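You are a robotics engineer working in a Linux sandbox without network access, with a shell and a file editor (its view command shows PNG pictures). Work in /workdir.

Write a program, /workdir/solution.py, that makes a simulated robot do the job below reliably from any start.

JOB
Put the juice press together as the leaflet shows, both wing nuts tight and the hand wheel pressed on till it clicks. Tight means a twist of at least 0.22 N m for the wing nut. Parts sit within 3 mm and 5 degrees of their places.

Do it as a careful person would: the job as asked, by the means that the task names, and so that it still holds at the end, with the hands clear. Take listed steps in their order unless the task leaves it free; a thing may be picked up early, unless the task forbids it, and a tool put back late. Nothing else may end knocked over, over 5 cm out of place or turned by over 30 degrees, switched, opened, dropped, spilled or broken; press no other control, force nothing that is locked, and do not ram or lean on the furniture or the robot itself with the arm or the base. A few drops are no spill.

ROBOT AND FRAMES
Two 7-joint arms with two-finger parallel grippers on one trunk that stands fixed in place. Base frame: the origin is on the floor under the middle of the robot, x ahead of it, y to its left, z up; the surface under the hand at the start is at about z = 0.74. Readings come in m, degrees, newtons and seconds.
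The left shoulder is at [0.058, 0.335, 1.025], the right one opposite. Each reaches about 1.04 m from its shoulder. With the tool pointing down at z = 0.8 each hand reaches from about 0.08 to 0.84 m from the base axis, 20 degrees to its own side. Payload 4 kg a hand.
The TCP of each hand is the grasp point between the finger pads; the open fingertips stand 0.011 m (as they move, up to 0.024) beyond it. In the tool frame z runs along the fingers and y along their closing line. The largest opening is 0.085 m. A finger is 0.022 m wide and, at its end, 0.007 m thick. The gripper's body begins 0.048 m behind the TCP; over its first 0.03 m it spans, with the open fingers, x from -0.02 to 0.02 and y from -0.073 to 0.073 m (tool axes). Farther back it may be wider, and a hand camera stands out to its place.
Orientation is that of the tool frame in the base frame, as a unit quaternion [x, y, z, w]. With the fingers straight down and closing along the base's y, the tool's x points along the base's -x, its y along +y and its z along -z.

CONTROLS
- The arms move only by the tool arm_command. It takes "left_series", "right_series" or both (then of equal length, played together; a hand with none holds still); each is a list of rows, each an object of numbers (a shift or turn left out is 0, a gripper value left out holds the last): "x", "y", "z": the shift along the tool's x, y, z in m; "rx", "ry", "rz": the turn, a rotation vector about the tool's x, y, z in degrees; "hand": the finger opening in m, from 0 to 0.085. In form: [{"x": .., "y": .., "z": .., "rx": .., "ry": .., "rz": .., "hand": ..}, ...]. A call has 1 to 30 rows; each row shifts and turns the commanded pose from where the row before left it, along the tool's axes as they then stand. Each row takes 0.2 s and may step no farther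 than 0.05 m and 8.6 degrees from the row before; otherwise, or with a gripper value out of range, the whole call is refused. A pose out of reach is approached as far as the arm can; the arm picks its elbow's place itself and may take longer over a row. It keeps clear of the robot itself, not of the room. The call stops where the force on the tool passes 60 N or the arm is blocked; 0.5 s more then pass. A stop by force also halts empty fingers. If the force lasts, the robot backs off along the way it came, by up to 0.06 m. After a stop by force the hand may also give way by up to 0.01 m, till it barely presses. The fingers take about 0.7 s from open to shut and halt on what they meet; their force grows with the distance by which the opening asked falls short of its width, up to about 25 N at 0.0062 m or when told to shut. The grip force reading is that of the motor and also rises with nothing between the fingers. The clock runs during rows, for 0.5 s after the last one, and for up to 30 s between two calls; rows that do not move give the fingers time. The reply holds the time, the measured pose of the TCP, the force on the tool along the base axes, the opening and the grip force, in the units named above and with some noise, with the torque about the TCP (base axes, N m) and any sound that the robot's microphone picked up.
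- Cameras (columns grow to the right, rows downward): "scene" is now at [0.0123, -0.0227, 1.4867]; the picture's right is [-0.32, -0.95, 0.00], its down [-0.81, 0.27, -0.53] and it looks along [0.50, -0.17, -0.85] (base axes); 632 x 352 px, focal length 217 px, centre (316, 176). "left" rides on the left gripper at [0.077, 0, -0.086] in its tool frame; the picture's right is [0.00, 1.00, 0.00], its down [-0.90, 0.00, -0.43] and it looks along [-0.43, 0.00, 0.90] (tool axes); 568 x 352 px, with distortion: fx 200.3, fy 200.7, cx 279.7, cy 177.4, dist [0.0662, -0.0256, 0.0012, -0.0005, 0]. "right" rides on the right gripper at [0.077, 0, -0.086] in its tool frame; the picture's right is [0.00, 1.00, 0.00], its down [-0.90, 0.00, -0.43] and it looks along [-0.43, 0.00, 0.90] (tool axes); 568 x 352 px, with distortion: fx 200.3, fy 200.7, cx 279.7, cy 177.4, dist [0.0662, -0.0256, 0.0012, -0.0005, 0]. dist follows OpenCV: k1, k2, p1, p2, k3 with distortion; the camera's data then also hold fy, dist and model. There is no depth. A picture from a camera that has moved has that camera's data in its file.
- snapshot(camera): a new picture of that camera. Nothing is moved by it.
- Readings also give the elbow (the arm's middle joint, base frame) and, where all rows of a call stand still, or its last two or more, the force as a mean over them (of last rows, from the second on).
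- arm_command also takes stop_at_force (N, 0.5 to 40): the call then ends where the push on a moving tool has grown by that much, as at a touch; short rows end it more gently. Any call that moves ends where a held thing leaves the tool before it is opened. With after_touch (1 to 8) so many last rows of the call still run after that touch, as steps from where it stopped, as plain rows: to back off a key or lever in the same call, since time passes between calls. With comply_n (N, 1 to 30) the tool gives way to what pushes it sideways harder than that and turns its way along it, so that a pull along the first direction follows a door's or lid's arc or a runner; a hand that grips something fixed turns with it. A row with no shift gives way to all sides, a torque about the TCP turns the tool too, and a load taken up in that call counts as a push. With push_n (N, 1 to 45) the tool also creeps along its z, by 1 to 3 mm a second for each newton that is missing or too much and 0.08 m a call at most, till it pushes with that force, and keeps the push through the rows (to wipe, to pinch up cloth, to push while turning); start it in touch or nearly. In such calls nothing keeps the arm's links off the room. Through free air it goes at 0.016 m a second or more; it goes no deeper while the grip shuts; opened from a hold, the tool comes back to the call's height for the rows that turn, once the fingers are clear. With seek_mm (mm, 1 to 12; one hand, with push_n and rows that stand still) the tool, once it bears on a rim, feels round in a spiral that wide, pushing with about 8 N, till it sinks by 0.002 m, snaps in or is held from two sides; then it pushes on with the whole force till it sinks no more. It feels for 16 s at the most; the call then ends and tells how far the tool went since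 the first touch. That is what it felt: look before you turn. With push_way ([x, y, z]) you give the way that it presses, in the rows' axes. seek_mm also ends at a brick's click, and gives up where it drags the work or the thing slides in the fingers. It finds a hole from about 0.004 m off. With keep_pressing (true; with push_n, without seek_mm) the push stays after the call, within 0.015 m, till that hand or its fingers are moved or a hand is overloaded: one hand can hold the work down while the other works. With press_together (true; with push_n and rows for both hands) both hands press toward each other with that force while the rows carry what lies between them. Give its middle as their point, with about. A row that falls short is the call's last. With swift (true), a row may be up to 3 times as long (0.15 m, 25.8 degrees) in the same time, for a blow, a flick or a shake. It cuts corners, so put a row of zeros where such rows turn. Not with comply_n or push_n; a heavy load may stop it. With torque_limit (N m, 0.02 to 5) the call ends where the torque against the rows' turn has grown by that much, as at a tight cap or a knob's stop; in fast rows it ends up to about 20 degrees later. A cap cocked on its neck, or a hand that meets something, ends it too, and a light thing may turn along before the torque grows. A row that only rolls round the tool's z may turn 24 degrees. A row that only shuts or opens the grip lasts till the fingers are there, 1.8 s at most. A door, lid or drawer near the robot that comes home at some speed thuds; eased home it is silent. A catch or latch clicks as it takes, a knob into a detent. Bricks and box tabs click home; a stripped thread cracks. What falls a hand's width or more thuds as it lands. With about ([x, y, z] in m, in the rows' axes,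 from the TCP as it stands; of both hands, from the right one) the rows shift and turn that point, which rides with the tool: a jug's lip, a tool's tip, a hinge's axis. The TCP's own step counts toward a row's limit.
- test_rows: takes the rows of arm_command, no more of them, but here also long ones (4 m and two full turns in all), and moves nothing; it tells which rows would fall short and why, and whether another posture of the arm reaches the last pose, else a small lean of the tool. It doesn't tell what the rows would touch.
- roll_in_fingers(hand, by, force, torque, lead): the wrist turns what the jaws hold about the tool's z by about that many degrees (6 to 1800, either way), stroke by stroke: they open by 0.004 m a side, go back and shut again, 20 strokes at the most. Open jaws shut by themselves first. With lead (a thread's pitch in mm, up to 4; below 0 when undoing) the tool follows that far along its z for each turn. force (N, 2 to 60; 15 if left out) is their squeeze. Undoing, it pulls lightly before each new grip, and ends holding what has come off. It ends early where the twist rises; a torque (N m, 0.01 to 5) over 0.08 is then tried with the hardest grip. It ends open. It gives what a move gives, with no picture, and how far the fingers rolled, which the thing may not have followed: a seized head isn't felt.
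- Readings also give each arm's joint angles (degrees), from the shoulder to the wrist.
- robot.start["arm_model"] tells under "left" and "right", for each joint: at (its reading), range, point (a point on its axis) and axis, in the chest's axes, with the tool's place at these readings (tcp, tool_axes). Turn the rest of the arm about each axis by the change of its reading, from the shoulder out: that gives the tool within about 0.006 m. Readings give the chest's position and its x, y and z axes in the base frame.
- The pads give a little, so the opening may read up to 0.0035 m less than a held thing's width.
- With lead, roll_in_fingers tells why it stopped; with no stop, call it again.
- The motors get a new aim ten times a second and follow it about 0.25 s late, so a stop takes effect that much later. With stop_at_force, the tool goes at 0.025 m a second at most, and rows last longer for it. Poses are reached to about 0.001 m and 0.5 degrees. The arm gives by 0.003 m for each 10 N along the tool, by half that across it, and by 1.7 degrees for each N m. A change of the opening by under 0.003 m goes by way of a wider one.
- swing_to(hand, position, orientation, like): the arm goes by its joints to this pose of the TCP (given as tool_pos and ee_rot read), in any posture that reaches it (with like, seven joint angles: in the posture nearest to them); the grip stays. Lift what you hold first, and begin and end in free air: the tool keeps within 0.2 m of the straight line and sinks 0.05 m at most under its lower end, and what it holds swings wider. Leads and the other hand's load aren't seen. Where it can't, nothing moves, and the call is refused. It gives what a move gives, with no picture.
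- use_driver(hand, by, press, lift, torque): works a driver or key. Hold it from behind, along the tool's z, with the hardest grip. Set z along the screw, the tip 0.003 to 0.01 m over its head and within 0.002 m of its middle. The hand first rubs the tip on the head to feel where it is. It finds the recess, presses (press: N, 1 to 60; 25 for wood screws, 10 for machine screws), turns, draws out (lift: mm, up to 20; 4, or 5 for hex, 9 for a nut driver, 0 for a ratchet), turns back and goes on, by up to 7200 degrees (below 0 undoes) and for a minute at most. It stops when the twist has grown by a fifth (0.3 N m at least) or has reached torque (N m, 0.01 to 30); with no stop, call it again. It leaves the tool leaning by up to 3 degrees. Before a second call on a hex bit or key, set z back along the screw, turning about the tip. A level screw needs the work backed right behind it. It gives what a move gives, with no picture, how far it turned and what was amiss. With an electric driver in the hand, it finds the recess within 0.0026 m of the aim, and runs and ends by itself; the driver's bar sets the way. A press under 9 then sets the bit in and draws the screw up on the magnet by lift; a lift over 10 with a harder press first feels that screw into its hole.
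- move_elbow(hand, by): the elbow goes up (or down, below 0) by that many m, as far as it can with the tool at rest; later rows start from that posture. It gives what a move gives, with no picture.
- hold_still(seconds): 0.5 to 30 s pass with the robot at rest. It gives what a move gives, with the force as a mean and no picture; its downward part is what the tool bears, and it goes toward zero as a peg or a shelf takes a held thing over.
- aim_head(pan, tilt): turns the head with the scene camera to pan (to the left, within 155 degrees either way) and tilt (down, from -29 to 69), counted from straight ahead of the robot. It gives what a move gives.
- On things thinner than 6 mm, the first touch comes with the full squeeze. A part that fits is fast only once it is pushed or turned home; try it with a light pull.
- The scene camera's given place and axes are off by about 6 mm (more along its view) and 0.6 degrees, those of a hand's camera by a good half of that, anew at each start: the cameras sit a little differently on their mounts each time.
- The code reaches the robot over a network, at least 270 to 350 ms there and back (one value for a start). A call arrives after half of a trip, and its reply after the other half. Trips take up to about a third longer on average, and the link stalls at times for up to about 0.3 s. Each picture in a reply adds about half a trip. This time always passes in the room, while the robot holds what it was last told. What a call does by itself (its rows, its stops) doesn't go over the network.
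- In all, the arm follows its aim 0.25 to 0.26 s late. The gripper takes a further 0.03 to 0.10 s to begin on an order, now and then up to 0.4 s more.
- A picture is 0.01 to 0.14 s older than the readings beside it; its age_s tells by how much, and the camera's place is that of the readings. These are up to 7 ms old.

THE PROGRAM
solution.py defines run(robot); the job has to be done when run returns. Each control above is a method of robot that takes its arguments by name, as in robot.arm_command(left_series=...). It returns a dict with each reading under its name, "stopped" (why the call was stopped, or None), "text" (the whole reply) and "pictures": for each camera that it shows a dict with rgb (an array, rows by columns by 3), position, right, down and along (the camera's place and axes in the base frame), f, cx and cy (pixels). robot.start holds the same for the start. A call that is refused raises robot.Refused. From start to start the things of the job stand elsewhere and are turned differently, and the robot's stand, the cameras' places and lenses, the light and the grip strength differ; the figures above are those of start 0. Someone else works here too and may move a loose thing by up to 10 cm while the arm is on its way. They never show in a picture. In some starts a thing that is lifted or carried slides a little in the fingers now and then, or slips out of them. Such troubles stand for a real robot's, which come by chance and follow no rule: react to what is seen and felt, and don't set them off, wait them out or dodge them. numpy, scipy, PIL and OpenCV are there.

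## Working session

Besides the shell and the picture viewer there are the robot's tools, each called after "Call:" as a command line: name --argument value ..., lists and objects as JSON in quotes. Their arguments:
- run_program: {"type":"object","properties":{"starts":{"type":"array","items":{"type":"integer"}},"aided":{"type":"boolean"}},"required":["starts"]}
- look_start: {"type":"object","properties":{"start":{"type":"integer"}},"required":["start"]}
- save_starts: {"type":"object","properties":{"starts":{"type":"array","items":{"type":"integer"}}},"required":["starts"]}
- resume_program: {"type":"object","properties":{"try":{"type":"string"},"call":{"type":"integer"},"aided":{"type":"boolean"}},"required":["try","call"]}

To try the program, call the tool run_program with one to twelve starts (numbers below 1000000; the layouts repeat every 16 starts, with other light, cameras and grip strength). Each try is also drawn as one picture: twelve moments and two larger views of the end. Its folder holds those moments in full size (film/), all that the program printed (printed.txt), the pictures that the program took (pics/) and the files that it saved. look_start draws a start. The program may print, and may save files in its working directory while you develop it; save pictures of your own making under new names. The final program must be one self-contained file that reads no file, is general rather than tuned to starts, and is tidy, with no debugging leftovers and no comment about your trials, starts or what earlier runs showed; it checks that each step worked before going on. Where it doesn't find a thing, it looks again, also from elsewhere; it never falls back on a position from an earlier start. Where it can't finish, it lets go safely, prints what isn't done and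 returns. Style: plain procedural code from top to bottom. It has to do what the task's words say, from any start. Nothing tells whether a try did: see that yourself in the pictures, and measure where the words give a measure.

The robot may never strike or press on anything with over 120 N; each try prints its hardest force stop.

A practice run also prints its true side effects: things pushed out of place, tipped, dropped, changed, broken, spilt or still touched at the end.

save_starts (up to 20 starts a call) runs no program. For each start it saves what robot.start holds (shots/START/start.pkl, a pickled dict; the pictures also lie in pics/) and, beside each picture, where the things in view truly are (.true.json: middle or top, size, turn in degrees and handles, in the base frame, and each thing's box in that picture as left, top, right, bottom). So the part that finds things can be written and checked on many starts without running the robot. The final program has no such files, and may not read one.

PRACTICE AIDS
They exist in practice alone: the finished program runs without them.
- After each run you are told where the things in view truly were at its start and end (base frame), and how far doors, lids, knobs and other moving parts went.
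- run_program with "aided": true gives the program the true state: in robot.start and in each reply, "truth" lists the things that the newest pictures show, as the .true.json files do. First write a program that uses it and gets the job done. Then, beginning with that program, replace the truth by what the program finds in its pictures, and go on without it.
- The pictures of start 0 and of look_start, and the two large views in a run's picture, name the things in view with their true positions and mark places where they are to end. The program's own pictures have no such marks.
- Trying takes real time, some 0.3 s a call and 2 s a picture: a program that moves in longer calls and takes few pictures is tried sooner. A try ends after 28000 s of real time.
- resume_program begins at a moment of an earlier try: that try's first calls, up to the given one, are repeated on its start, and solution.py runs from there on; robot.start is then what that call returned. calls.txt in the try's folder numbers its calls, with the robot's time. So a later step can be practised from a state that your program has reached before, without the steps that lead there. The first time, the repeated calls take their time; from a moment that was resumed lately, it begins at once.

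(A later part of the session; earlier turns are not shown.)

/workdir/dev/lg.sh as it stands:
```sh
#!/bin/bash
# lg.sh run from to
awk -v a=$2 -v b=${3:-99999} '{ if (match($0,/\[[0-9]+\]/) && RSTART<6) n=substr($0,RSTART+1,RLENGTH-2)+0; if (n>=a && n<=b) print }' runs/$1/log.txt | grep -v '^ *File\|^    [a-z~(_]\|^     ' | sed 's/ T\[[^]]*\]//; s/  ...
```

```bash
cd /workdir && grep "==\|# lower\|# feel\|heard" runs/011_start0/log.txt | cut -c1-100 | awk '{printf "%s ", $0; if ($0 ~ /==/) printf "\n"}' | sed 's/  */ /g; s/# lower//g' | cut -c1-200; dev/lg.sh 011_start0 205 245; echo ...; dev/lg.sh 011_start0 283; ls runs/011_start11/film
```

```text
== [51] t116 drain plate [0 0 0] 
  gap -0.2 off [-0.3766 0.028 ]  gap 6.0 off [ 0.5986 -0.1424] == [64] t149 strainer [-0.107 0. 0. ] 
  gap 1.1 off [ 0.347 -0.2429]  gap 4.6 off [0.2563 0.2084] == [78] t177 stave [ 0. -0.062 0. ] 
  gap -0.4 off [-0.7722 0.5365]  gap 18.4 off [0.4522 0.2008] # feel_in gap 0.3 off [-0.0023 -0.0418] == [91] t209 stave [ 0. 0.062 180. ] 
  gap -0.1 off [0.2194 0.03 ]  gap 5.7 off [-0.2838 0.149 ] == [102] t229 stave [ 0.031 -0.054 30. ] 
  gap 0.4 off [0.0413 1.4131]  gap 21.0 off [-0.386 1.8543] # feel_in gap 2.2 off [2.1259 1.2263] == [114] t258 stave [ -0.031 -0.054 -30. ] 
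  gap 0.3 off [-0.4814 0.5809]  gap 21.6 off [0.8838 2.8926] # feel_in gap 2.3 off [-0.3512 0.463 ] == [126] t289 stave [ 0.054 -0.031 60. ] 
  gap -0.7 off [0.58 0.2404]  gap 18.9 off [ 0.0719 -0.1249] # feel_in gap 0.5 off [-0.8366 -1.0329] == [138] t319 stave [ -0.054 -0.031 -60. ] 
  gap 0.3 off [ 0.2573 -0.1918]  gap 18.0 off [-1.4703 0.6184] # feel_in gap -2.2 off [-1.5959 -0.1964] == [150] t362 stave [ 0.062 0. 90. ] 
  gap 0.9 off [-1.6813 -1.3324]  gap 17.6 off [-0.4772 -0.6453] # feel_in gap -0.3 off [-0.8269 -1.1992] == [162] t388 stave [ -0.062 0. 270. ] 
  gap -0.9 off [-0.304 1.3354]  gap 18.4 off [ 0.2985 -0.9338] # feel_in gap 0.4 off [-0.0982 -0.8737] == [174] t415 stave [ 0.054 0.031 120. ] 
  gap 0.2 off [-0.1425 0.5949]  gap 4.8 off [-0.7973 -0.764 ] == [185] t441 stave [ -0.054 0.031 240. ] 
  gap -1.1 off [-1.7479 -0.4314]  gap 16.9 off [0.3168 0.1672] # feel_in gap -1.7 off [ 0.5044 -0.5019] == [198] t489 stave [ 0.031 0.054 150. ] 
  gap 0.8 off [-1.2652 0.4627]  gap 18.2 off [0.8373 0.2708] # feel_in gap -0.0 off [ 0.7708 -0.6926] == [211] t527 stave [ -0.031 0.054 210. ] 
  gap -0.6 off [ 0.3735 -0.5101]  gap 18.0 off [-0.322 -0.7348] # feel_in gap -2.0 off [-0.0736 -0.2423] == [223] t571 hoop [0 0 0] 
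  gap -0.1 off [1.0367 1.1566]  gap 2.1 off [0.4837 0.259 ] == [236] t593 press head [ 0 0 90] 
  gap 0.8 off [0.5255 0.3322]  gap 23.5 off [0.772 1.258] # feel_in gap 0.5 off [-1.5194 -3.8557] == [250] t624 wing nut [ 0. -0.112 0. ] 
  gap -1.8 off [-1.0646 0.9862]  gap 7.7 off [ 0.4241 -0.5964] == [299] t729 wing nut [0. 0.112 0. ] 
  gap -0.1 off [ 0.02 -0.9105]  gap 8.4 off [-1.3021 0.0498] _save(); print(f'== [{now.robot.n}] t{now.reply["time"]:.0f}',a[0],np.round(a[1:4],3)); return _ 
 [205] t507.6 fit_part>pick_up r 580.4 16.8 872.2 y298.0 l-0.1 s-0.1 F[-1.0,-0.5,-0.7] w9.7 
 [206] t513.4 set_down>go r 503.6 -205.8 978.5 y149.7 l0.0 s-0.1 F[-0.4,0.5,-0.1] w9.7 
 [207] t514.5 g>lower r 502.3 -207.6 975.7 y149.7 l0.0 s-0.1 F[1.1,0.9,-0.5] w9.7 
 [208] t519.5 g>lower r 503.5 -206.9 881.5 y149.7 l0.0 s-0.1 F[-0.6,0.6,-0.1] w9.7 {'stop_at_force': 4} row 4: TOUCH 
 # lower gap 18.2 off [0.8373 0.2708]
 [209] t524.8 g>feel_in r 502.8 -207.9 868.3 y149.7 l-0.3 s-0.3 F[-0.2,0.1,1.3] w9.7 {'push_n': 8, 'seek_mm': 3} row 3: it sank and bears again, or is held from two sides ['the right tool went since the first touch: [-0.0013, -0.0
 # feel_in gap -0.0 off [ 0.7708 -0.6926]
 [210] t526.1 let_go>set_finge r 502.9 -207.9 868.2 y149.7 l-0.3 s-0.3 F[0.2,-0.4,0.3] w21.8 
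 [211] t527.3 fit_part>let_go r 503.1 -207.7 905.1 y149.8 l-0.4 s-0.5 F[0.3,-0.8,0.3] w21.8 
== [211] t527 stave [ -0.031 0.054 210. ]
 # plan stave right cost 0.39 span 0.01 from [ 0.601 -0.0188 117.9715 0.752 ] to [ 0.4393 -0.2068 209.9961 0.768 ] pick [ 0.601 -0.0188 0.8515 297.9715 0. ] put [ 0.4393 -0.2068 0.8675 209.9961 0. ]
 [212] t532.6 pick_up>go r 600.4 -19.4 887.2 y298.0 l0.2 s-0.0 F[0.5,1.0,0.5] w21.8 
 [213] t533.7 fit_part>pick_up r 600.9 -19.0 886.8 y297.9 l0.1 s0.1 F[-1.2,-0.1,-0.2] w21.8 
 [214] t534.8 g>lower r 601.3 -17.9 883.9 y297.9 l0.1 s0.1 F[-0.4,-0.6,-0.1] w21.8 
 [215] t537.1 g>lower r 601.7 -18.9 850.9 y297.9 l0.1 s0.1 F[0.0,0.3,-0.2] w21.8 {'stop_at_force': 5} 
 # lower gap -0.6 off [ 0.3735 -0.5101]
 [216] t538.3 pick_up>set_finge r 601.5 -18.9 851.0 y297.9 l0.1 s0.1 F[-1.7,-0.3,0.5] w10.0 
 [217] t539.4 fit_part>pick_up r 601.0 -19.2 870.9 y297.9 l0.1 s0.1 F[-0.1,-0.3,-0.5] w10.0 
 [218] t543.9 set_down>go r 439.1 -206.9 979.3 y210.0 l0.1 s-0.3 F[-0.3,0.1,0.2] w10.0 
 [219] t545.0 g>lower r 440.6 -206.2 977.1 y210.1 l-0.1 s-0.2 F[-0.2,-0.4,1.1] w10.0 
 [220] t550.3 g>lower r 438.8 -207.9 879.9 y210.1 l-0.1 s-0.2 F[-0.2,-0.1,-1.0] w10.0 {'stop_at_force': 4} row 4: TOUCH 
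 # lower gap 18.0 off [-0.322 -0.7348]
 [221] t568.6 g>feel_in r 440.2 -207.1 864.9 y210.8 l0.6 s-0.4 F[-2.7,0.7,8.2] w10.0 {'push_n': 8, 'seek_mm': 3} ['the right tool went since the first touch: [0.0012, 0.0009, -0.0022]']
 # feel_in gap -2.0 off [-0.0736 -0.2423]
 [222] t570.2 let_go>set_finge r 440.2 -207.2 864.9 y210.8 l0.6 s-0.4 F[0.1,-0.5,-0.2] w22.0 
 [223] t571.4 fit_part>let_go r 439.7 -207.9 900.2 y210.4 l-0.0 s0.0 F[0.5,-0.5,-0.7] w22.0 
== [223] t571 hoop [0 0 0]
 # plan hoop right cost 0.35 span 0.022 from [ 0.311 -0.3983 0. 0.74 ] to [ 0.4703 -0.2605 -0.0039 0.858 ] pick [ 0.3136 -0.4608 0.7675 180. 8. ] put [ 0.489 -0.3202 0.8855 194.9961 8. ]
 [224] t575.0 pick_up>go r 313.3 -460.4 823.8 y179.9 l8.1 s-0.1 F[0.3,0.1,-0.5] w84.9 
 [225] pic right
 # find ('hoop', 0.69, array([ 0.3108, -0.3986, 0. , 0.74 ]))
 [226] t577.1 pick_up>set_finge r 313.6 -460.2 824.2 y180.0 l8.0 s-0.1 F[0.5,-0.4,0.0] w38.2 
 [227] t578.2 fit_part>pick_up r 313.7 -460.0 790.6 y180.0 l8.3 s-0.1 F[0.2,0.0,0.3] w38.2 
 [228] t579.3 g>lower r 313.1 -461.6 787.5 y180.0 l8.0 s-0.1 F[-0.2,0.0,-0.1] w38.2 
 [229] t581.0 g>lower r 314.8 -459.6 767.4 y180.0 l8.1 s-0.1 F[0.5,0.6,0.4] w38.2 {'stop_at_force': 5} 
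 # lower gap -0.1 off [1.0367 1.1566]
 [230] t582.5 pick_up>set_finge r 314.8 -459.5 767.6 y180.0 l8.0 s0.1 F[0.8,0.4,0.5] w21.7 
 [231] t583.6 fit_part>pick_up r 314.3 -459.3 788.0 y180.0 l8.0 s0.1 F[-0.6,-0.1,-2.1] w21.7 
 [232] t587.4 set_down>go r 490.8 -321.8 910.6 y194.7 l8.0 s0.0 F[-1.1,0.3,-1.0] w21.7 
 [233] t588.4 g>lower r 489.7 -319.7 906.9 y194.7 l8.1 s-0.0 F[0.1,0.2,-1.5] w21.7 
 [234] t590.7 g>lower r 490.6 -319.4 882.5 y194.7 l8.1 s-0.1 F[0.2,0.4,0.2] w21.7 {'stop_at_force': 4} row 2: TOUCH 
 # lower gap 2.1 off [0.4837 0.259 ]
 [235] t591.9 let_go>set_finge r 490.6 -319.4 882.5 y194.7 l8.1 s-0.1 F[0.5,0.6,-0.2] w38.0 
 [236] t593.0 fit_part>let_go r 491.6 -318.7 908.7 y194.7 l8.0 s0.0 F[-0.1,0.0,0.3] w38.0 
== [236] t593 press head [ 0 0 90]
 # plan press head right cost 0.38 span 0.026 from [ 0.536 -0.4635 61.1257 0.74 ] to [ 0.4703 -0.2605 89.9961 0.84 ] pick [ 0.536 -0.4635 0.8319 241.1257 0. ] put [ 0.4703 -0.2605 0.9319 269.9961 0. ]
 [237] t596.1 pick_up>go r 534.9 -463.9 890.2 y241.3 l-0.0 s-0.3 F[0.1,0.0,-0.7] w85.2 
 [238] pic right
 # find ('press head', 0.7, array([ 0.537 , -0.4639, 61.0457, 0.74 ]))
 [239] t598.3 pick_up>set_finge r 534.9 -463.8 889.7 y241.3 l0.0 s-0.2 F[-0.5,0.4,0.1] w45.1 
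 [240] t599.4 fit_part>pick_up r 536.3 -463.3 888.3 y241.3 l-0.0 s-0.3 F[0.5,0.0,0.1] w45.1 
 [241] t600.5 g>lower r 537.8 -464.0 885.2 y241.3 l-0.0 s-0.3 F[0.3,-1.1,-0.2] w45.1 
 [242] t603.6 g>lower r 537.9 -463.2 832.7 y241.3 l-0.0 s-0.3 F[-0.8,-0.4,-0.1] w45.1 {'stop_at_force': 5} 
 # lower gap 0.8 off [0.5255 0.3322]
 [243] t604.9 pick_up>set_finge r 537.6 -463.0 833.0 y241.3 l-0.1 s0.1 F[-2.6,0.4,2.1] w25.9 
 [244] t606.2 fit_part>pick_up r 537.3 -462.9 852.0 y241.3 l-0.0 s0.2 F[-0.2,-0.4,-5.4] w25.9 
 [245] t610.2 set_down>go r 471.6 -258.9 977.6 y269.6 l-0.2 s-0.3 F[-0.1,0.4,-5.5] w25.9 
...
 [283] t689.7 fit_part>screw_on r 473.7 -378.0 953.3 y84.7 l-0.6 s-0.5 F[0.0,0.0,0.3] w52.5 
 [284] t692.8 fit_part>screw_on r 474.3 -377.2 953.1 y264.5 l0.6 s0.7 F[-0.7,-0.7,0.1] w52.5 
 [285] t694.3 screw_on>set_finge r 469.8 -375.1 952.8 y264.8 l0.6 s0.1 F[-10.4,3.4,0.5] w18.7 
 [286] t698.5 fit_part>screw_on r 470.1 -370.8 952.0 y85.1 l-0.1 s0.1 F[-6.9,9.6,2.9] w18.7 {'torque_limit': 0.12} 
 [287] t700.4 screw_on>set_finge r 470.1 -370.8 952.0 y85.1 l-0.1 s0.1 F[0.0,-0.2,0.9] w51.8 
 [288] t701.5 fit_part>screw_on r 474.9 -378.4 952.9 y84.6 l-0.5 s-0.4 F[-0.2,0.0,0.1] w51.8 
 [289] t704.5 fit_part>screw_on r 475.2 -379.7 953.4 y264.5 l0.5 s0.9 F[-2.7,0.0,1.0] w52.1 
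 [290] t706.0 screw_on>set_finge r 469.3 -379.6 952.5 y264.7 l0.7 s0.1 F[-14.3,-3.8,0.7] w18.3 
 [291] t709.5 fit_part>screw_on r 469.8 -373.1 952.1 y85.1 l-0.1 s0.1 F[-9.4,8.5,3.1] w18.3 {'torque_limit': 0.12} 
 [292] t711.4 screw_on>set_finge r 469.7 -373.1 952.1 y85.1 l-0.1 s0.1 F[-0.6,0.0,-0.3] w52.4 
 [293] t712.5 fit_part>screw_on r 475.5 -377.2 951.8 y84.6 l-0.3 s-0.8 F[-0.2,0.1,-0.6] w52.4 
 [294] t715.7 fit_part>screw_on r 475.9 -378.2 951.5 y264.8 l0.4 s0.7 F[-0.6,-0.3,-0.8] w52.4 
 [295] t717.3 screw_on>set_finge r 469.8 -377.0 952.1 y265.1 l0.5 s-0.1 F[-12.8,0.5,2.7] w18.4 
 [296] t718.8 fit_part>screw_on r 467.8 -375.5 952.3 y241.2 l0.6 s-0.1 F[-2.9,1.2,0.8] w18.4 {'torque_limit': 0.12} row 2: the torque grew by the amount asked 
 [297] t726.1 fit_part>screw_on r 466.3 -372.1 952.2 y181.3 l0.6 s-0.0 F[-5.9,7.2,0.2] w18.4 {'torque_limit': 0.2} 
 [298] t727.8 let_go>set_finge r 466.4 -372.1 952.2 y181.3 l0.6 s-0.1 F[-0.4,-0.3,1.5] w32.3 
 [299] t728.8 fit_part>let_go r 467.7 -375.0 981.3 y180.9 l0.3 s0.3 F[-0.8,0.1,0.5] w32.3 
== [299] t729 wing nut [0. 0.112 0. ]
 # plan wing nut right cost 0.65 span 0.0185 from [ 0.5699 -0.7244 51.4767 0.74 ] to [ 0.4703 -0.1485 -0.0039 0.932 ] pick [ 0.5699 -0.7244 0.7658 231.4767 0. ] put [ 0.4703 -0.1485 0.9578 209.9961 0. ]
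 [300] t732.9 pick_up>go r 571.5 -723.6 826.4 y231.4 l-0.0 s0.0 F[0.2,-0.6,1.3] w85.3 
 [301] pic right
 # find ('wing nut', 0.79, array([ 0.5701, -0.7246, 51.6659, 0.74 ]))
 [302] t735.0 pick_up>set_finge r 571.0 -723.4 825.7 y231.4 l-0.0 s0.0 F[-0.5,-0.5,0.0] w31.8 
 [303] t736.3 fit_part>pick_up r 570.3 -724.8 793.1 y231.6 l-0.0 s0.0 F[0.6,1.2,-0.7] w31.8 
 [304] t737.4 g>lower r 571.0 -723.1 789.5 y231.6 l-0.0 s0.0 F[0.8,0.6,-1.0] w31.8 
 [305] t739.3 g>lower r 570.5 -725.1 765.7 y231.4 l-0.0 s0.0 F[-0.7,-0.1,0.5] w31.8 {'stop_at_force': 5} 
 # lower gap -0.1 off [ 0.02 -0.9105]
 [306] t740.6 pick_up>set_finge r 570.5 -725.1 765.9 y231.4 l-0.0 s0.0 F[-2.0,1.2,0.7] w18.6 
 [307] t741.7 fit_part>pick_up r 570.0 -726.0 786.7 y231.6 l-0.0 s-0.1 F[-0.5,0.4,-0.6] w18.6 
 [308] t747.3 set_down>go r 472.0 -147.6 972.2 y354.6 l-0.0 s0.2 F[0.2,-0.9,0.3] w18.6 
 [309] t748.4 g>lower r 471.0 -149.2 969.5 y354.5 l-0.0 s0.2 F[-0.5,-0.1,-0.6] w18.6 
 [310] t750.1 g>lower r 470.1 -148.2 961.1 y354.5 l-0.0 s0.2 F[-0.1,-0.1,0.3] w18.6 {'stop_at_force': 4} row 2: TOUCH 
 # lower gap 8.4 off [-1.3021 0.0498]
 [311] t752.5 fit_part>screw_on r 470.0 -148.2 960.8 y294.3 l0.1 s-0.2 F[-1.5,-3.1,5.0] w18.6 {'push_n': 4, 'torque_limit': 0.2} 
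 [312] t755.0 fit_part>screw_on r 469.8 -147.9 960.6 y234.2 l-0.0 s0.0 F[-0.4,-2.9,2.6] w18.6 {'push_n': 4, 'torque_limit': 0.2} 
 [313] t757.4 fit_part>screw_on r 469.9 -147.7 960.4 y174.4 l0.2 s0.1 F[-3.0,-2.9,3.1] w18.6 {'push_n': 4, 'torque_limit': 0.2} 
 [314] t759.8 fit_part>screw_on r 469.9 -147.7 960.2 y114.4 l0.0 s0.2 F[-2.6,-2.9,4.0] w18.6 {'push_n': 4, 'torque_limit': 0.2} 
 [315] t760.9 fit_part>screw_on r 469.9 -147.7 960.2 y114.5 l0.0 s0.2 F[-0.9,-2.1,-2.3] w18.6 {'stop_at_force': 4} 
e 970, in run
<run_path>.Trouble: the wing nut does not take the thread

00_0s.png
01_16s.png
02_28s.png
03_41s.png
04_60s.png
05_75s.png
06_91s.png
07_106s.png
08_128s.png
09_143s.png
10_162s.png
11_180s.png
```

View /workdir/runs/011_start2/film.png

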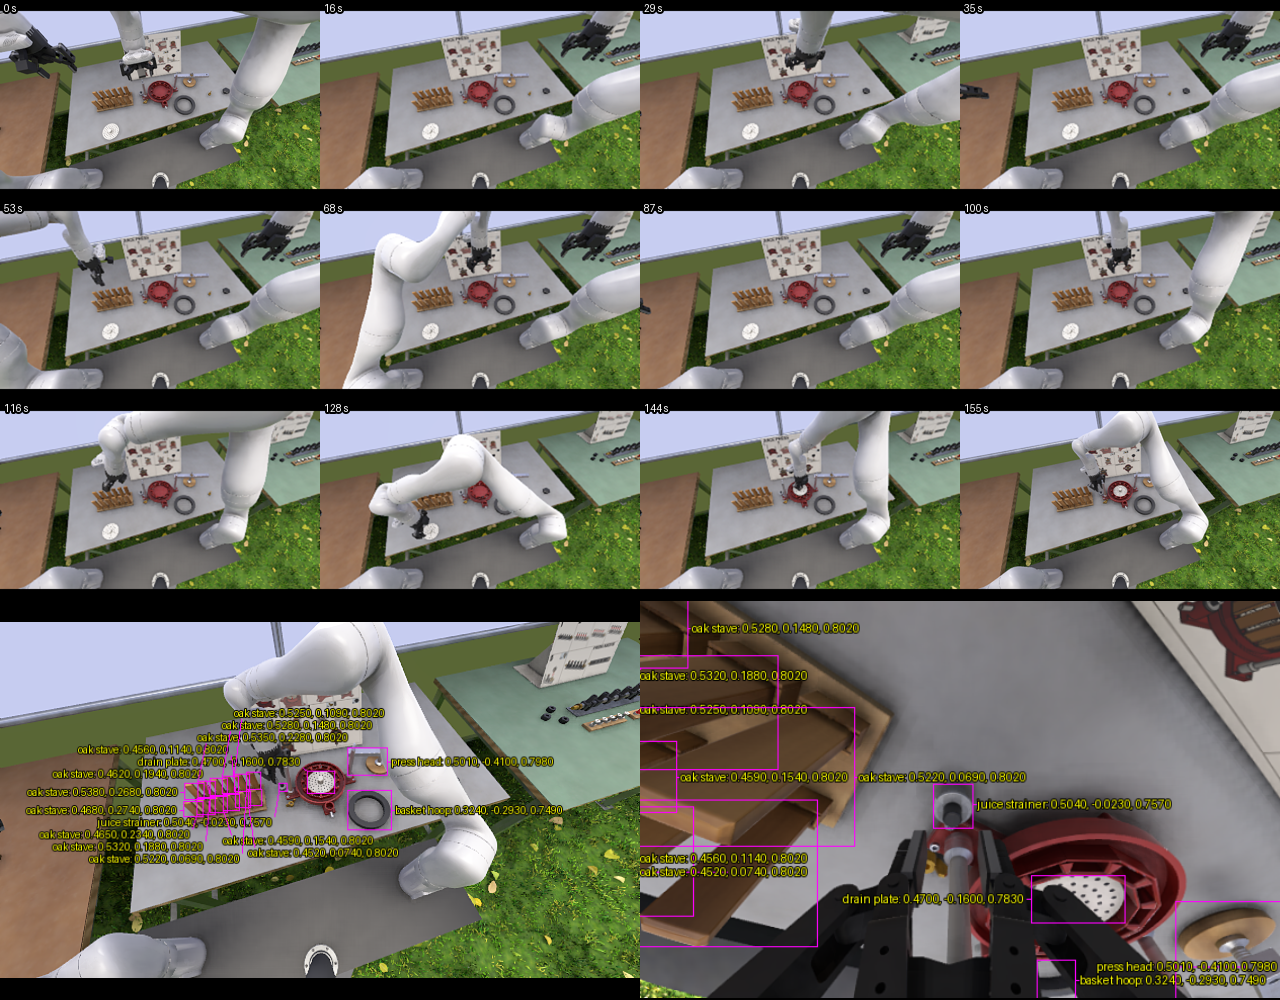

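```bash
cd /workdir && ls && ls src dev runs && cat src/10_head.py src/15_shapes.py src/20_pictures.py
```

```text
data
dev
pics
runs
shots
solution.py
src
start0
dev:
a1.py
a2.py
a3.py
a4.py
a5.py
a6.py
a7.py
b1.py
b2.py
b3.py
b4.py
b5.py
b6.py
b7.py
b8.py
c1.py
c2.py
calib.pkl
coarse.pkl
crop.py
hook_log.py
hook_main.py
lab.py
lg.sh
m1.py
m2.py
m3.py
mk.sh
mont.py
s1.pkl
t_collect.py
util.py
world.pkl
xlib.py
ylib.py

runs:
002_start5
003_start5
004_start1
005_start1
006_start1
007_start1
008_start1
009_start0
009_start2
009_start3
010_start10
010_start11
010_start12
010_start13
010_start14
010_start15
010_start4
010_start5
010_start6
010_start7
010_start8
010_start9
011_start0
011_start11
011_start13
011_start2

src:
10_head.py
15_shapes.py
20_pictures.py
30_find.py
40_plan.py
50_look.py
60_work.py
"""Put the juice press together: drain plate, strainer, staves, hoop, head, wing nuts, hand wheel.

Lengths are in m and angles in degrees. A hand pose is (x, y, z, yaw, lean): the closing line of the
fingers stays level, and the tool leans about it.
"""
from itertools import product
from types import SimpleNamespace as Record

import cv2
import numpy as np
from scipy.ndimage import map_coordinates
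from scipy.optimize import least_squares, linear_sum_assignment
from scipy.spatial.transform import Rotation

HANDS = ('right', 'left')
SHOULDER = {'left': np.array([0.058, 0.335, 1.025]), 'right': np.array([0.058, -0.335, 1.025])}
PARK = {'left': np.array([0.30, 0.50, 1.12, 210, 0]), 'right': np.array([0.30, -0.55, 1.12, 150, 0])}
UPPER_ARM, FOREARM, WRIST = 0.4208, 0.3143, 0.309
CAMERA_PLACE = np.array([0.077, 0, -0.086])
OPEN = 0.085
TABLE = 0.74
UP = np.array([0.0, 0.0, 1.0])

now = Record()


class Trouble(Exception):
    """A step cannot be finished."""


# ---------------------------------------------------------------- geometry

def wrap(angle, period=360):
    return (angle + period / 2) % period - period / 2


def direction(angle):
    return np.stack([np.cos(np.radians(angle)), np.sin(np.radians(angle))], -1)


def bearing(vector):
    return np.degrees(np.arctan2(vector[..., 1], vector[..., 0]))


def placed(points, place):
    """Points of a thing's own frame, for the thing standing at (x, y, yaw)."""
    points = np.array(points, float)
    c, s = direction(place[2])
    points[..., :2] = points[..., :2] @ [[c, s], [-s, c]] + place[:2]
    return points


def axes(pose):
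    """The tool's axes, as columns."""
    pose = np.asarray(pose, float)
    (c, s), (cl, sl) = np.moveaxis(direction(pose[..., 3]), -1, 0), np.moveaxis(direction(pose[..., 4]), -1, 0)
    return np.stack([np.stack(row, -1) for row in ((-c * cl, -s, c * sl), (-s * cl, c, s * sl), (-sl, 0 * c, -cl))], -2)


def shoulder_to_wrist(hand, pose):
    return pose[..., :3] - WRIST * axes(pose)[..., 2] - SHOULDER[hand]


def unwound(hand, pose):
    """The same pose, with the yaw counted so that it lies within the wrist's range of roll."""
    pose = np.array(pose, float)
    natural = bearing(shoulder_to_wrist(hand, pose)) + 180
    pose[..., 3] = natural + wrap(pose[..., 3] - natural)
    return pose


def posture(hand, poses):
    """Joint angles with the elbow up, and how much reach the arm has to spare there."""
    poses = np.atleast_2d(poses)
    wrist = shoulder_to_wrist(hand, poses)
    span = np.linalg.norm(wrist, axis=1)
    j4 = np.arccos(np.clip((span ** 2 - UPPER_ARM ** 2 - FOREARM ** 2) / (2 * UPPER_ARM * FOREARM), -1, 1))
    j2 = np.arccos(wrist[:, 2] / span) - np.arctan2(FOREARM * np.sin(j4), UPPER_ARM + FOREARM * np.cos(j4))
    j1, j2, j4 = bearing(wrist), np.degrees(j2), np.degrees(j4)
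    forearm = Rotation.from_euler('ZY', np.c_[j1, j2 + j4], degrees=True)
    j5, j6, j7 = (forearm.inv() * Rotation.from_matrix(axes(poses))).as_euler('ZYZ', degrees=True).T
    j7 = wrap(j7 + 180)
    side = 1 if hand == 'right' else -1
    joints = np.c_[side * j1, j2, 0 * j1, j4, -side * j5, j6, -side * j7]
    angles_spare = np.min([142 - j4, 115 - j6, j6 - 8, 160 - abs(j7), 162 - abs(poses[:, 3] - j1 - 180)], axis=0)
    return joints, np.minimum(UPPER_ARM + FOREARM - 0.008 - span, 0.003 * angles_spare)


def spare_reach(hand, poses):
    return posture(hand, poses)[1]


# ---------------------------------------------------------------- moving the arms

def measured(hand):
    position = np.add(now.reply[hand + '_tool_pos'], [*now.mount[hand][6:], 0])
    return position, Rotation.from_quat(now.reply[hand + '_ee_rot']).as_matrix()


def pose_of(hand):
    position, frame = measured(hand)
    return unwound(hand, np.r_[position, bearing(frame[:, 1]) - 90, np.degrees(np.arctan2(-frame[2, 0], -frame[2, 2]))])


def width(hand):
    return now.reply[hand + '_gripper_width']


def play(hand, rows, **options):
    """Send rows to one arm; tells why it stopped early, if it did."""
    rows = [{key: float(value) for key, value in row.items()} for row in rows]
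    now.aim[hand] = None
    now.reply = now.robot.arm_command(**{hand + '_series': rows}, **options)
    return now.reply['stopped']


def set_fingers(hand, opening):
    aim = now.aim[hand]
    play(hand, [{'hand': opening}])
    now.aim[hand] = aim


def shift(hand, step, **options):
    """Move straight by a step given in base axes."""
    count = int(np.linalg.norm(step) / 0.04) + 1
    return play(hand, [dict(zip('xyz', measured(hand)[1].T @ step / count))] * count, **options)


def follow(hand, path, opening=None):
    """Move through the poses of a path, a row each. The fingers open wider only once they are up."""
    path = np.array(path)
    position, frame = now.aim[hand] or measured(hand)
    rows = []
    for pose, next_frame in zip(path, axes(path)):
        turn = Rotation.from_matrix(frame.T @ next_frame).as_rotvec(degrees=True)
        rows.append(dict(zip(('x', 'y', 'z', 'rx', 'ry', 'rz'), np.r_[frame.T @ (pose[:3] - position), turn])))
        position, frame = pose[:3], next_frame
    if opening is not None:
        summit = np.argmax(path[:, 2] > path[:, 2].max() - 0.005)
        rows[summit if opening > width(hand) else 0]['hand'] = opening
    for first in range(0, len(rows), 30):
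        if play(hand, rows[first:first + 30]):
            return False
    reached, reached_frame = measured(hand)
    lag = Rotation.from_matrix(frame.T @ reached_frame).as_rotvec()
    if np.linalg.norm(reached - position) > 0.005 or np.linalg.norm(lag) > 0.02:
        return False
    now.aim[hand] = position + 0.3 * (reached - position), frame @ Rotation.from_rotvec(0.3 * lag).as_matrix()
    return True


def line(start, goal, step=0.035):
    """Poses from after the start to the goal, near enough to each other to be rows."""
    change = goal - start
    count = int(max(np.linalg.norm(change[:3]) / step, np.linalg.norm(change[3:]) / 7.5)) + 1
    return start + change * np.arange(1, count + 1)[:, None] / count


def swing(hand, pose):
    """Go by the joints into the elbow-up posture at this pose."""
    now.aim[hand] = None
    now.reply = now.robot.swing_to(hand=hand, position=pose[:3].tolist(), like=posture(hand, pose)[0][0].tolist(),
                                   orientation=Rotation.from_matrix(axes(pose)).as_quat().tolist())


# ---------------------------------------------------------------- the things
# A thing's place is (x, y, yaw, height of its underside). It is made of upright solids, each a
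# rounded box: (x, y, half length, half width, radius, foot, top). A radius below 0 makes a hole.
# The "patch" solids show the thing's colour at its "level"; they and the "marks" have outlines that
# can be fitted; "others" hide these; the "bulk" is what stands in the hand's way. Turned by its
# "period" a thing looks the same; 0 means round.

def disc(radius, foot, top, x=0.0, y=0.0):
    return x, y, 0, 0, radius, foot, top


def box(half_x, half_y, foot, top, x=0.0, y=0.0):
    return x, y, half_x, half_y, 0, foot, top


def shape_of(colour, level, patch, marks=(), others=(), bulk=None, period=0, tint=None):
    return Record(colour=colour, level=level, patch=patch, seen=[*patch, *marks], others=list(others), period=period,
                  bulk=bulk or [solid for solid in (*patch, *marks, *others) if solid[4] >= 0], tint=tint or colour)


POST, SOCKET, POCKET, RIM = 0.112, 0.1067, 0.062, 0.092
SLOTS = [(0.04 * column - 0.1, 0.07 * row - 0.035) for row in range(2) for column in range(6)]
BOARD = box(0.1243, 0.0546, 0, 0.0106)
SLOT_WALLS = [box(0.116, 0.009, 0.012, 0.026, 0, y) for y in (-0.035, 0.035)]
FEET = [box(0.0217, 0.1343, 0, 0.011), box(0.036, 0.0193, 0, 0.016, -0.086), disc(0.017, 0.012, 0.0378, -SOCKET)]
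POSTS = [box(0.015, 0.005, 0.012, 0.024, -0.135)] + [
    solid for y in (-POST, POST) for solid in (disc(0.012, 0.012, 0.034, 0, y), disc(0.008, 0.034, 0.196, 0, y))]
SHAPES = {
    'base': shape_of('red', 0.03, [disc(RIM, 0.0205, 0.0387), *FEET], others=[disc(0.072, 0.02, 0.042), *POSTS], period=360,
                     bulk=[disc(RIM, 0.0205, 0.028), *FEET, *POSTS,
                           *(disc(0.02, 0.0205, 0.041, *0.072 * direction(angle)) for angle in range(0, 360, 15))]),
    'rack': shape_of('yellow', 0.010, [BOARD], others=SLOT_WALLS, period=180),
    'full rack': shape_of('yellow', 0.010, [BOARD], [box(0.0114, 0.0045, 0.012, 0.1086, x, y) for x, y in SLOTS],
                          SLOT_WALLS, period=180),
    'leaflet': shape_of('white', 0.008, [box(0.012, 0.21, 0, 0.04, 0.012)], period=360, others=[
        box(0.075 - 0.0125 * k, 0.22, 0, 0.043 * (k + 1), 0.085 + 0.0125 * k) for k in range(6)]),
    'drain plate': shape_of('cream', 0.004, [disc(0.0503, 0, 0.0044)], others=[disc(0.011, 0.004, 0.030)]),
    'strainer': shape_of('dark', 0.027, [disc(0.0068, 0.0194, 0.0307)],
                         bulk=[disc(0.015, 0, 0.017), disc(0.007, 0.017, 0.034)]),
    'stave': shape_of('yellow', 0.09, [box(0.012, 0.005, 0, 0.1)], period=180),
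    'hoop': shape_of('dark', 0.012, [disc(0.0735, -0.001, 0.0157), disc(-0.0516, -0.001, 0.0135)]),
    'press head': shape_of('yellow', 0.010, [disc(0.049, 0, 0.0124)], period=180, tint='any', marks=[
        box(0.1275, 0.0127, 0.0685, 0.086), disc(-0.0047, 0.086, 0.086, POST), disc(-0.0047, 0.086, 0.086, -POST)],
        others=[disc(0.012, 0.012, 0.116)]),
    'wing nut': shape_of('brass', 0.010, [disc(0.0092, 0, 0.0103), disc(-0.0038, 0.0103, 0.0103)], period=180, marks=[
        box(0.0036, 0.002, 0.0074, 0.0186, x) for x in (-0.0156, 0.0156)], others=[box(0.013, 0.002, 0.004, 0.013)],
        bulk=[disc(0.0092, 0, 0.0103), box(0.021, 0.002, 0.004, 0.019)]),
    'hand wheel': shape_of('dark', 0.020, [disc(0.0243, 0.0136, 0.0243)], period=60, marks=[disc(0.015, 0, 0.014)] + [
        disc(0.0105, 0.0136, 0.0243, *0.0155 * direction(angle)) for angle in range(0, 360, 60)],
        bulk=[disc(0.027, 0, 0.026)]),
}
TINTS = {'red': [(1, -2, 1)], 'yellow': [(0, 1, -1)], 'brass': [(0, 1, -1)], 'dark': [(-0.6, -0.4, 0)], 'cream': [(0.6, 0.4, 0)],
         'any': [(0.3, 0.4, 0.3), (-0.3, -0.4, -0.3), (0, 1, -1)]}


def outline(solid):
    """Corners of a solid, counterclockwise; those of a hole clockwise."""
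    x, y, half_x, half_y, radius = solid[:5]
    if radius:
        return abs(radius) * direction(np.sign(radius) * np.arange(0, 360, 7.5)) + [x, y]
    return np.array([[1, 1], [-1, 1], [-1, -1], [1, -1]]) * [half_x, half_y] + [x, y]


def in_room(points, place):
    return placed(points, place) + place[3] * UP


def pillars(things):
    """The solids of things as rows of (x, y, cos, sin, half length, half width, radius, top)."""
    rows = [(*placed(solid[:2], thing.place), *direction(thing.place[2]), *solid[2:5], solid[6] + thing.place[3])
            for thing in things for solid in SHAPES[thing.kind].bulk]
    return np.array(rows).reshape(-1, 8)


def beside(points, rows):
    """Level distance from each point to each pillar."""
    x, y = points[..., 0, None] - rows[:, 0], points[..., 1, None] - rows[:, 1]
    along, across = abs(x * rows[:, 2] + y * rows[:, 3]) - rows[:, 4], abs(y * rows[:, 2] - x * rows[:, 3]) - rows[:, 5]
    return np.hypot(np.maximum(along, 0), np.maximum(across, 0)) + np.minimum(np.maximum(along, across), 0) - rows[:, 6]


# ---------------------------------------------------------------- pictures

def lens(picture, x, y):
    k1, k2, p1, p2, k3 = picture.distortion
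    r2 = np.minimum(x * x + y * y, 3.2)
    gain = 1 + r2 * (k1 + r2 * (k2 + r2 * k3))
    return (picture.fx * (x * gain + 2 * p1 * x * y + p2 * (r2 + 2 * x * x)) + picture.cx,
            picture.fy * (y * gain + 2 * p2 * x * y + p1 * (r2 + 2 * y * y)) + picture.cy)


def camera_of(picture, mount=None):
    """Place and axes of the camera, corrected for its shift and turn on the mount and for the arm's offset."""
    mount = now.mount[picture.hand] if mount is None else mount
    return (picture.position + picture.frame @ mount[:3] + [*mount[6:], 0],
            picture.frame @ Rotation.from_rotvec(mount[3:6], degrees=True).as_matrix())


def project(picture, points, mount=None):
    """Pixels of points, and whether each lies in the picture, clear of the fingers."""
    position, frame = camera_of(picture, mount)
    x, y, depth = np.moveaxis((points - position) @ frame, -1, 0)
    x, y = x / np.maximum(depth, 0.01), y / np.maximum(depth, 0.01)
    u, v = lens(picture, x, y)
    rows, columns = picture.rgb.shape[:2]
    hidden = (y > 0.52) | (y > 0.13) & (abs(x) > 3.65 * picture.opening) & (y > 0.5 * abs(x) - 0.16)
    return np.stack([u, v], -1), (depth > 0.01) & (u > 3) & (v > 3) & (u < columns - 4) & (v < rows - 4) & ~hidden


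def ground(centre, reach, cell, z):
    """A level grid of points."""
    x, y = (np.arange(-r, r + cell / 2, cell) + c for c, r in zip(centre, np.broadcast_to(reach, 2)))
    return np.stack(np.meshgrid(x, y, [z], indexing='ij'), -1)[:, :, 0]


def from_above(picture, grid):
    """The picture's colours at the points of a grid, and where it shows them."""
    pixels, shown = project(picture, grid)
    return cv2.remap(picture.rgb, pixels.astype(np.float32), None, cv2.INTER_LINEAR), shown


def prepared(hand, data, opening):
    """A camera's picture with its colours scaled so that the grey table reads 1."""
    picture = Record(hand=hand, rgb=data['rgb'].astype(np.float32), position=np.array(data['position']),
                     frame=np.c_[data['right'], data['down'], data['along']], cx=data['cx'], cy=data['cy'],
                     fx=data['f'], fy=data.get('fy', data['f']), distortion=data.get('dist', np.zeros(5)),
                     opening=opening, tinted={})
    colours, shown = from_above(picture, ground(picture.position, 0.9 * (picture.position[2] - TABLE), 0.004, TABLE))
    colours = colours[shown & (colours.max(-1) < 1.4 * colours.min(-1))]
    if len(colours) > 100:
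        brightness = colours.mean(1)
        now.grey[hand] = np.median(colours[brightness > 0.6 * np.percentile(brightness, 90)], axis=0)
    picture.rgb /= now.grey[hand]
    return picture


def look(hand):
    return prepared(hand, now.robot.snapshot(camera=hand)['pictures'][hand], width(hand))
```

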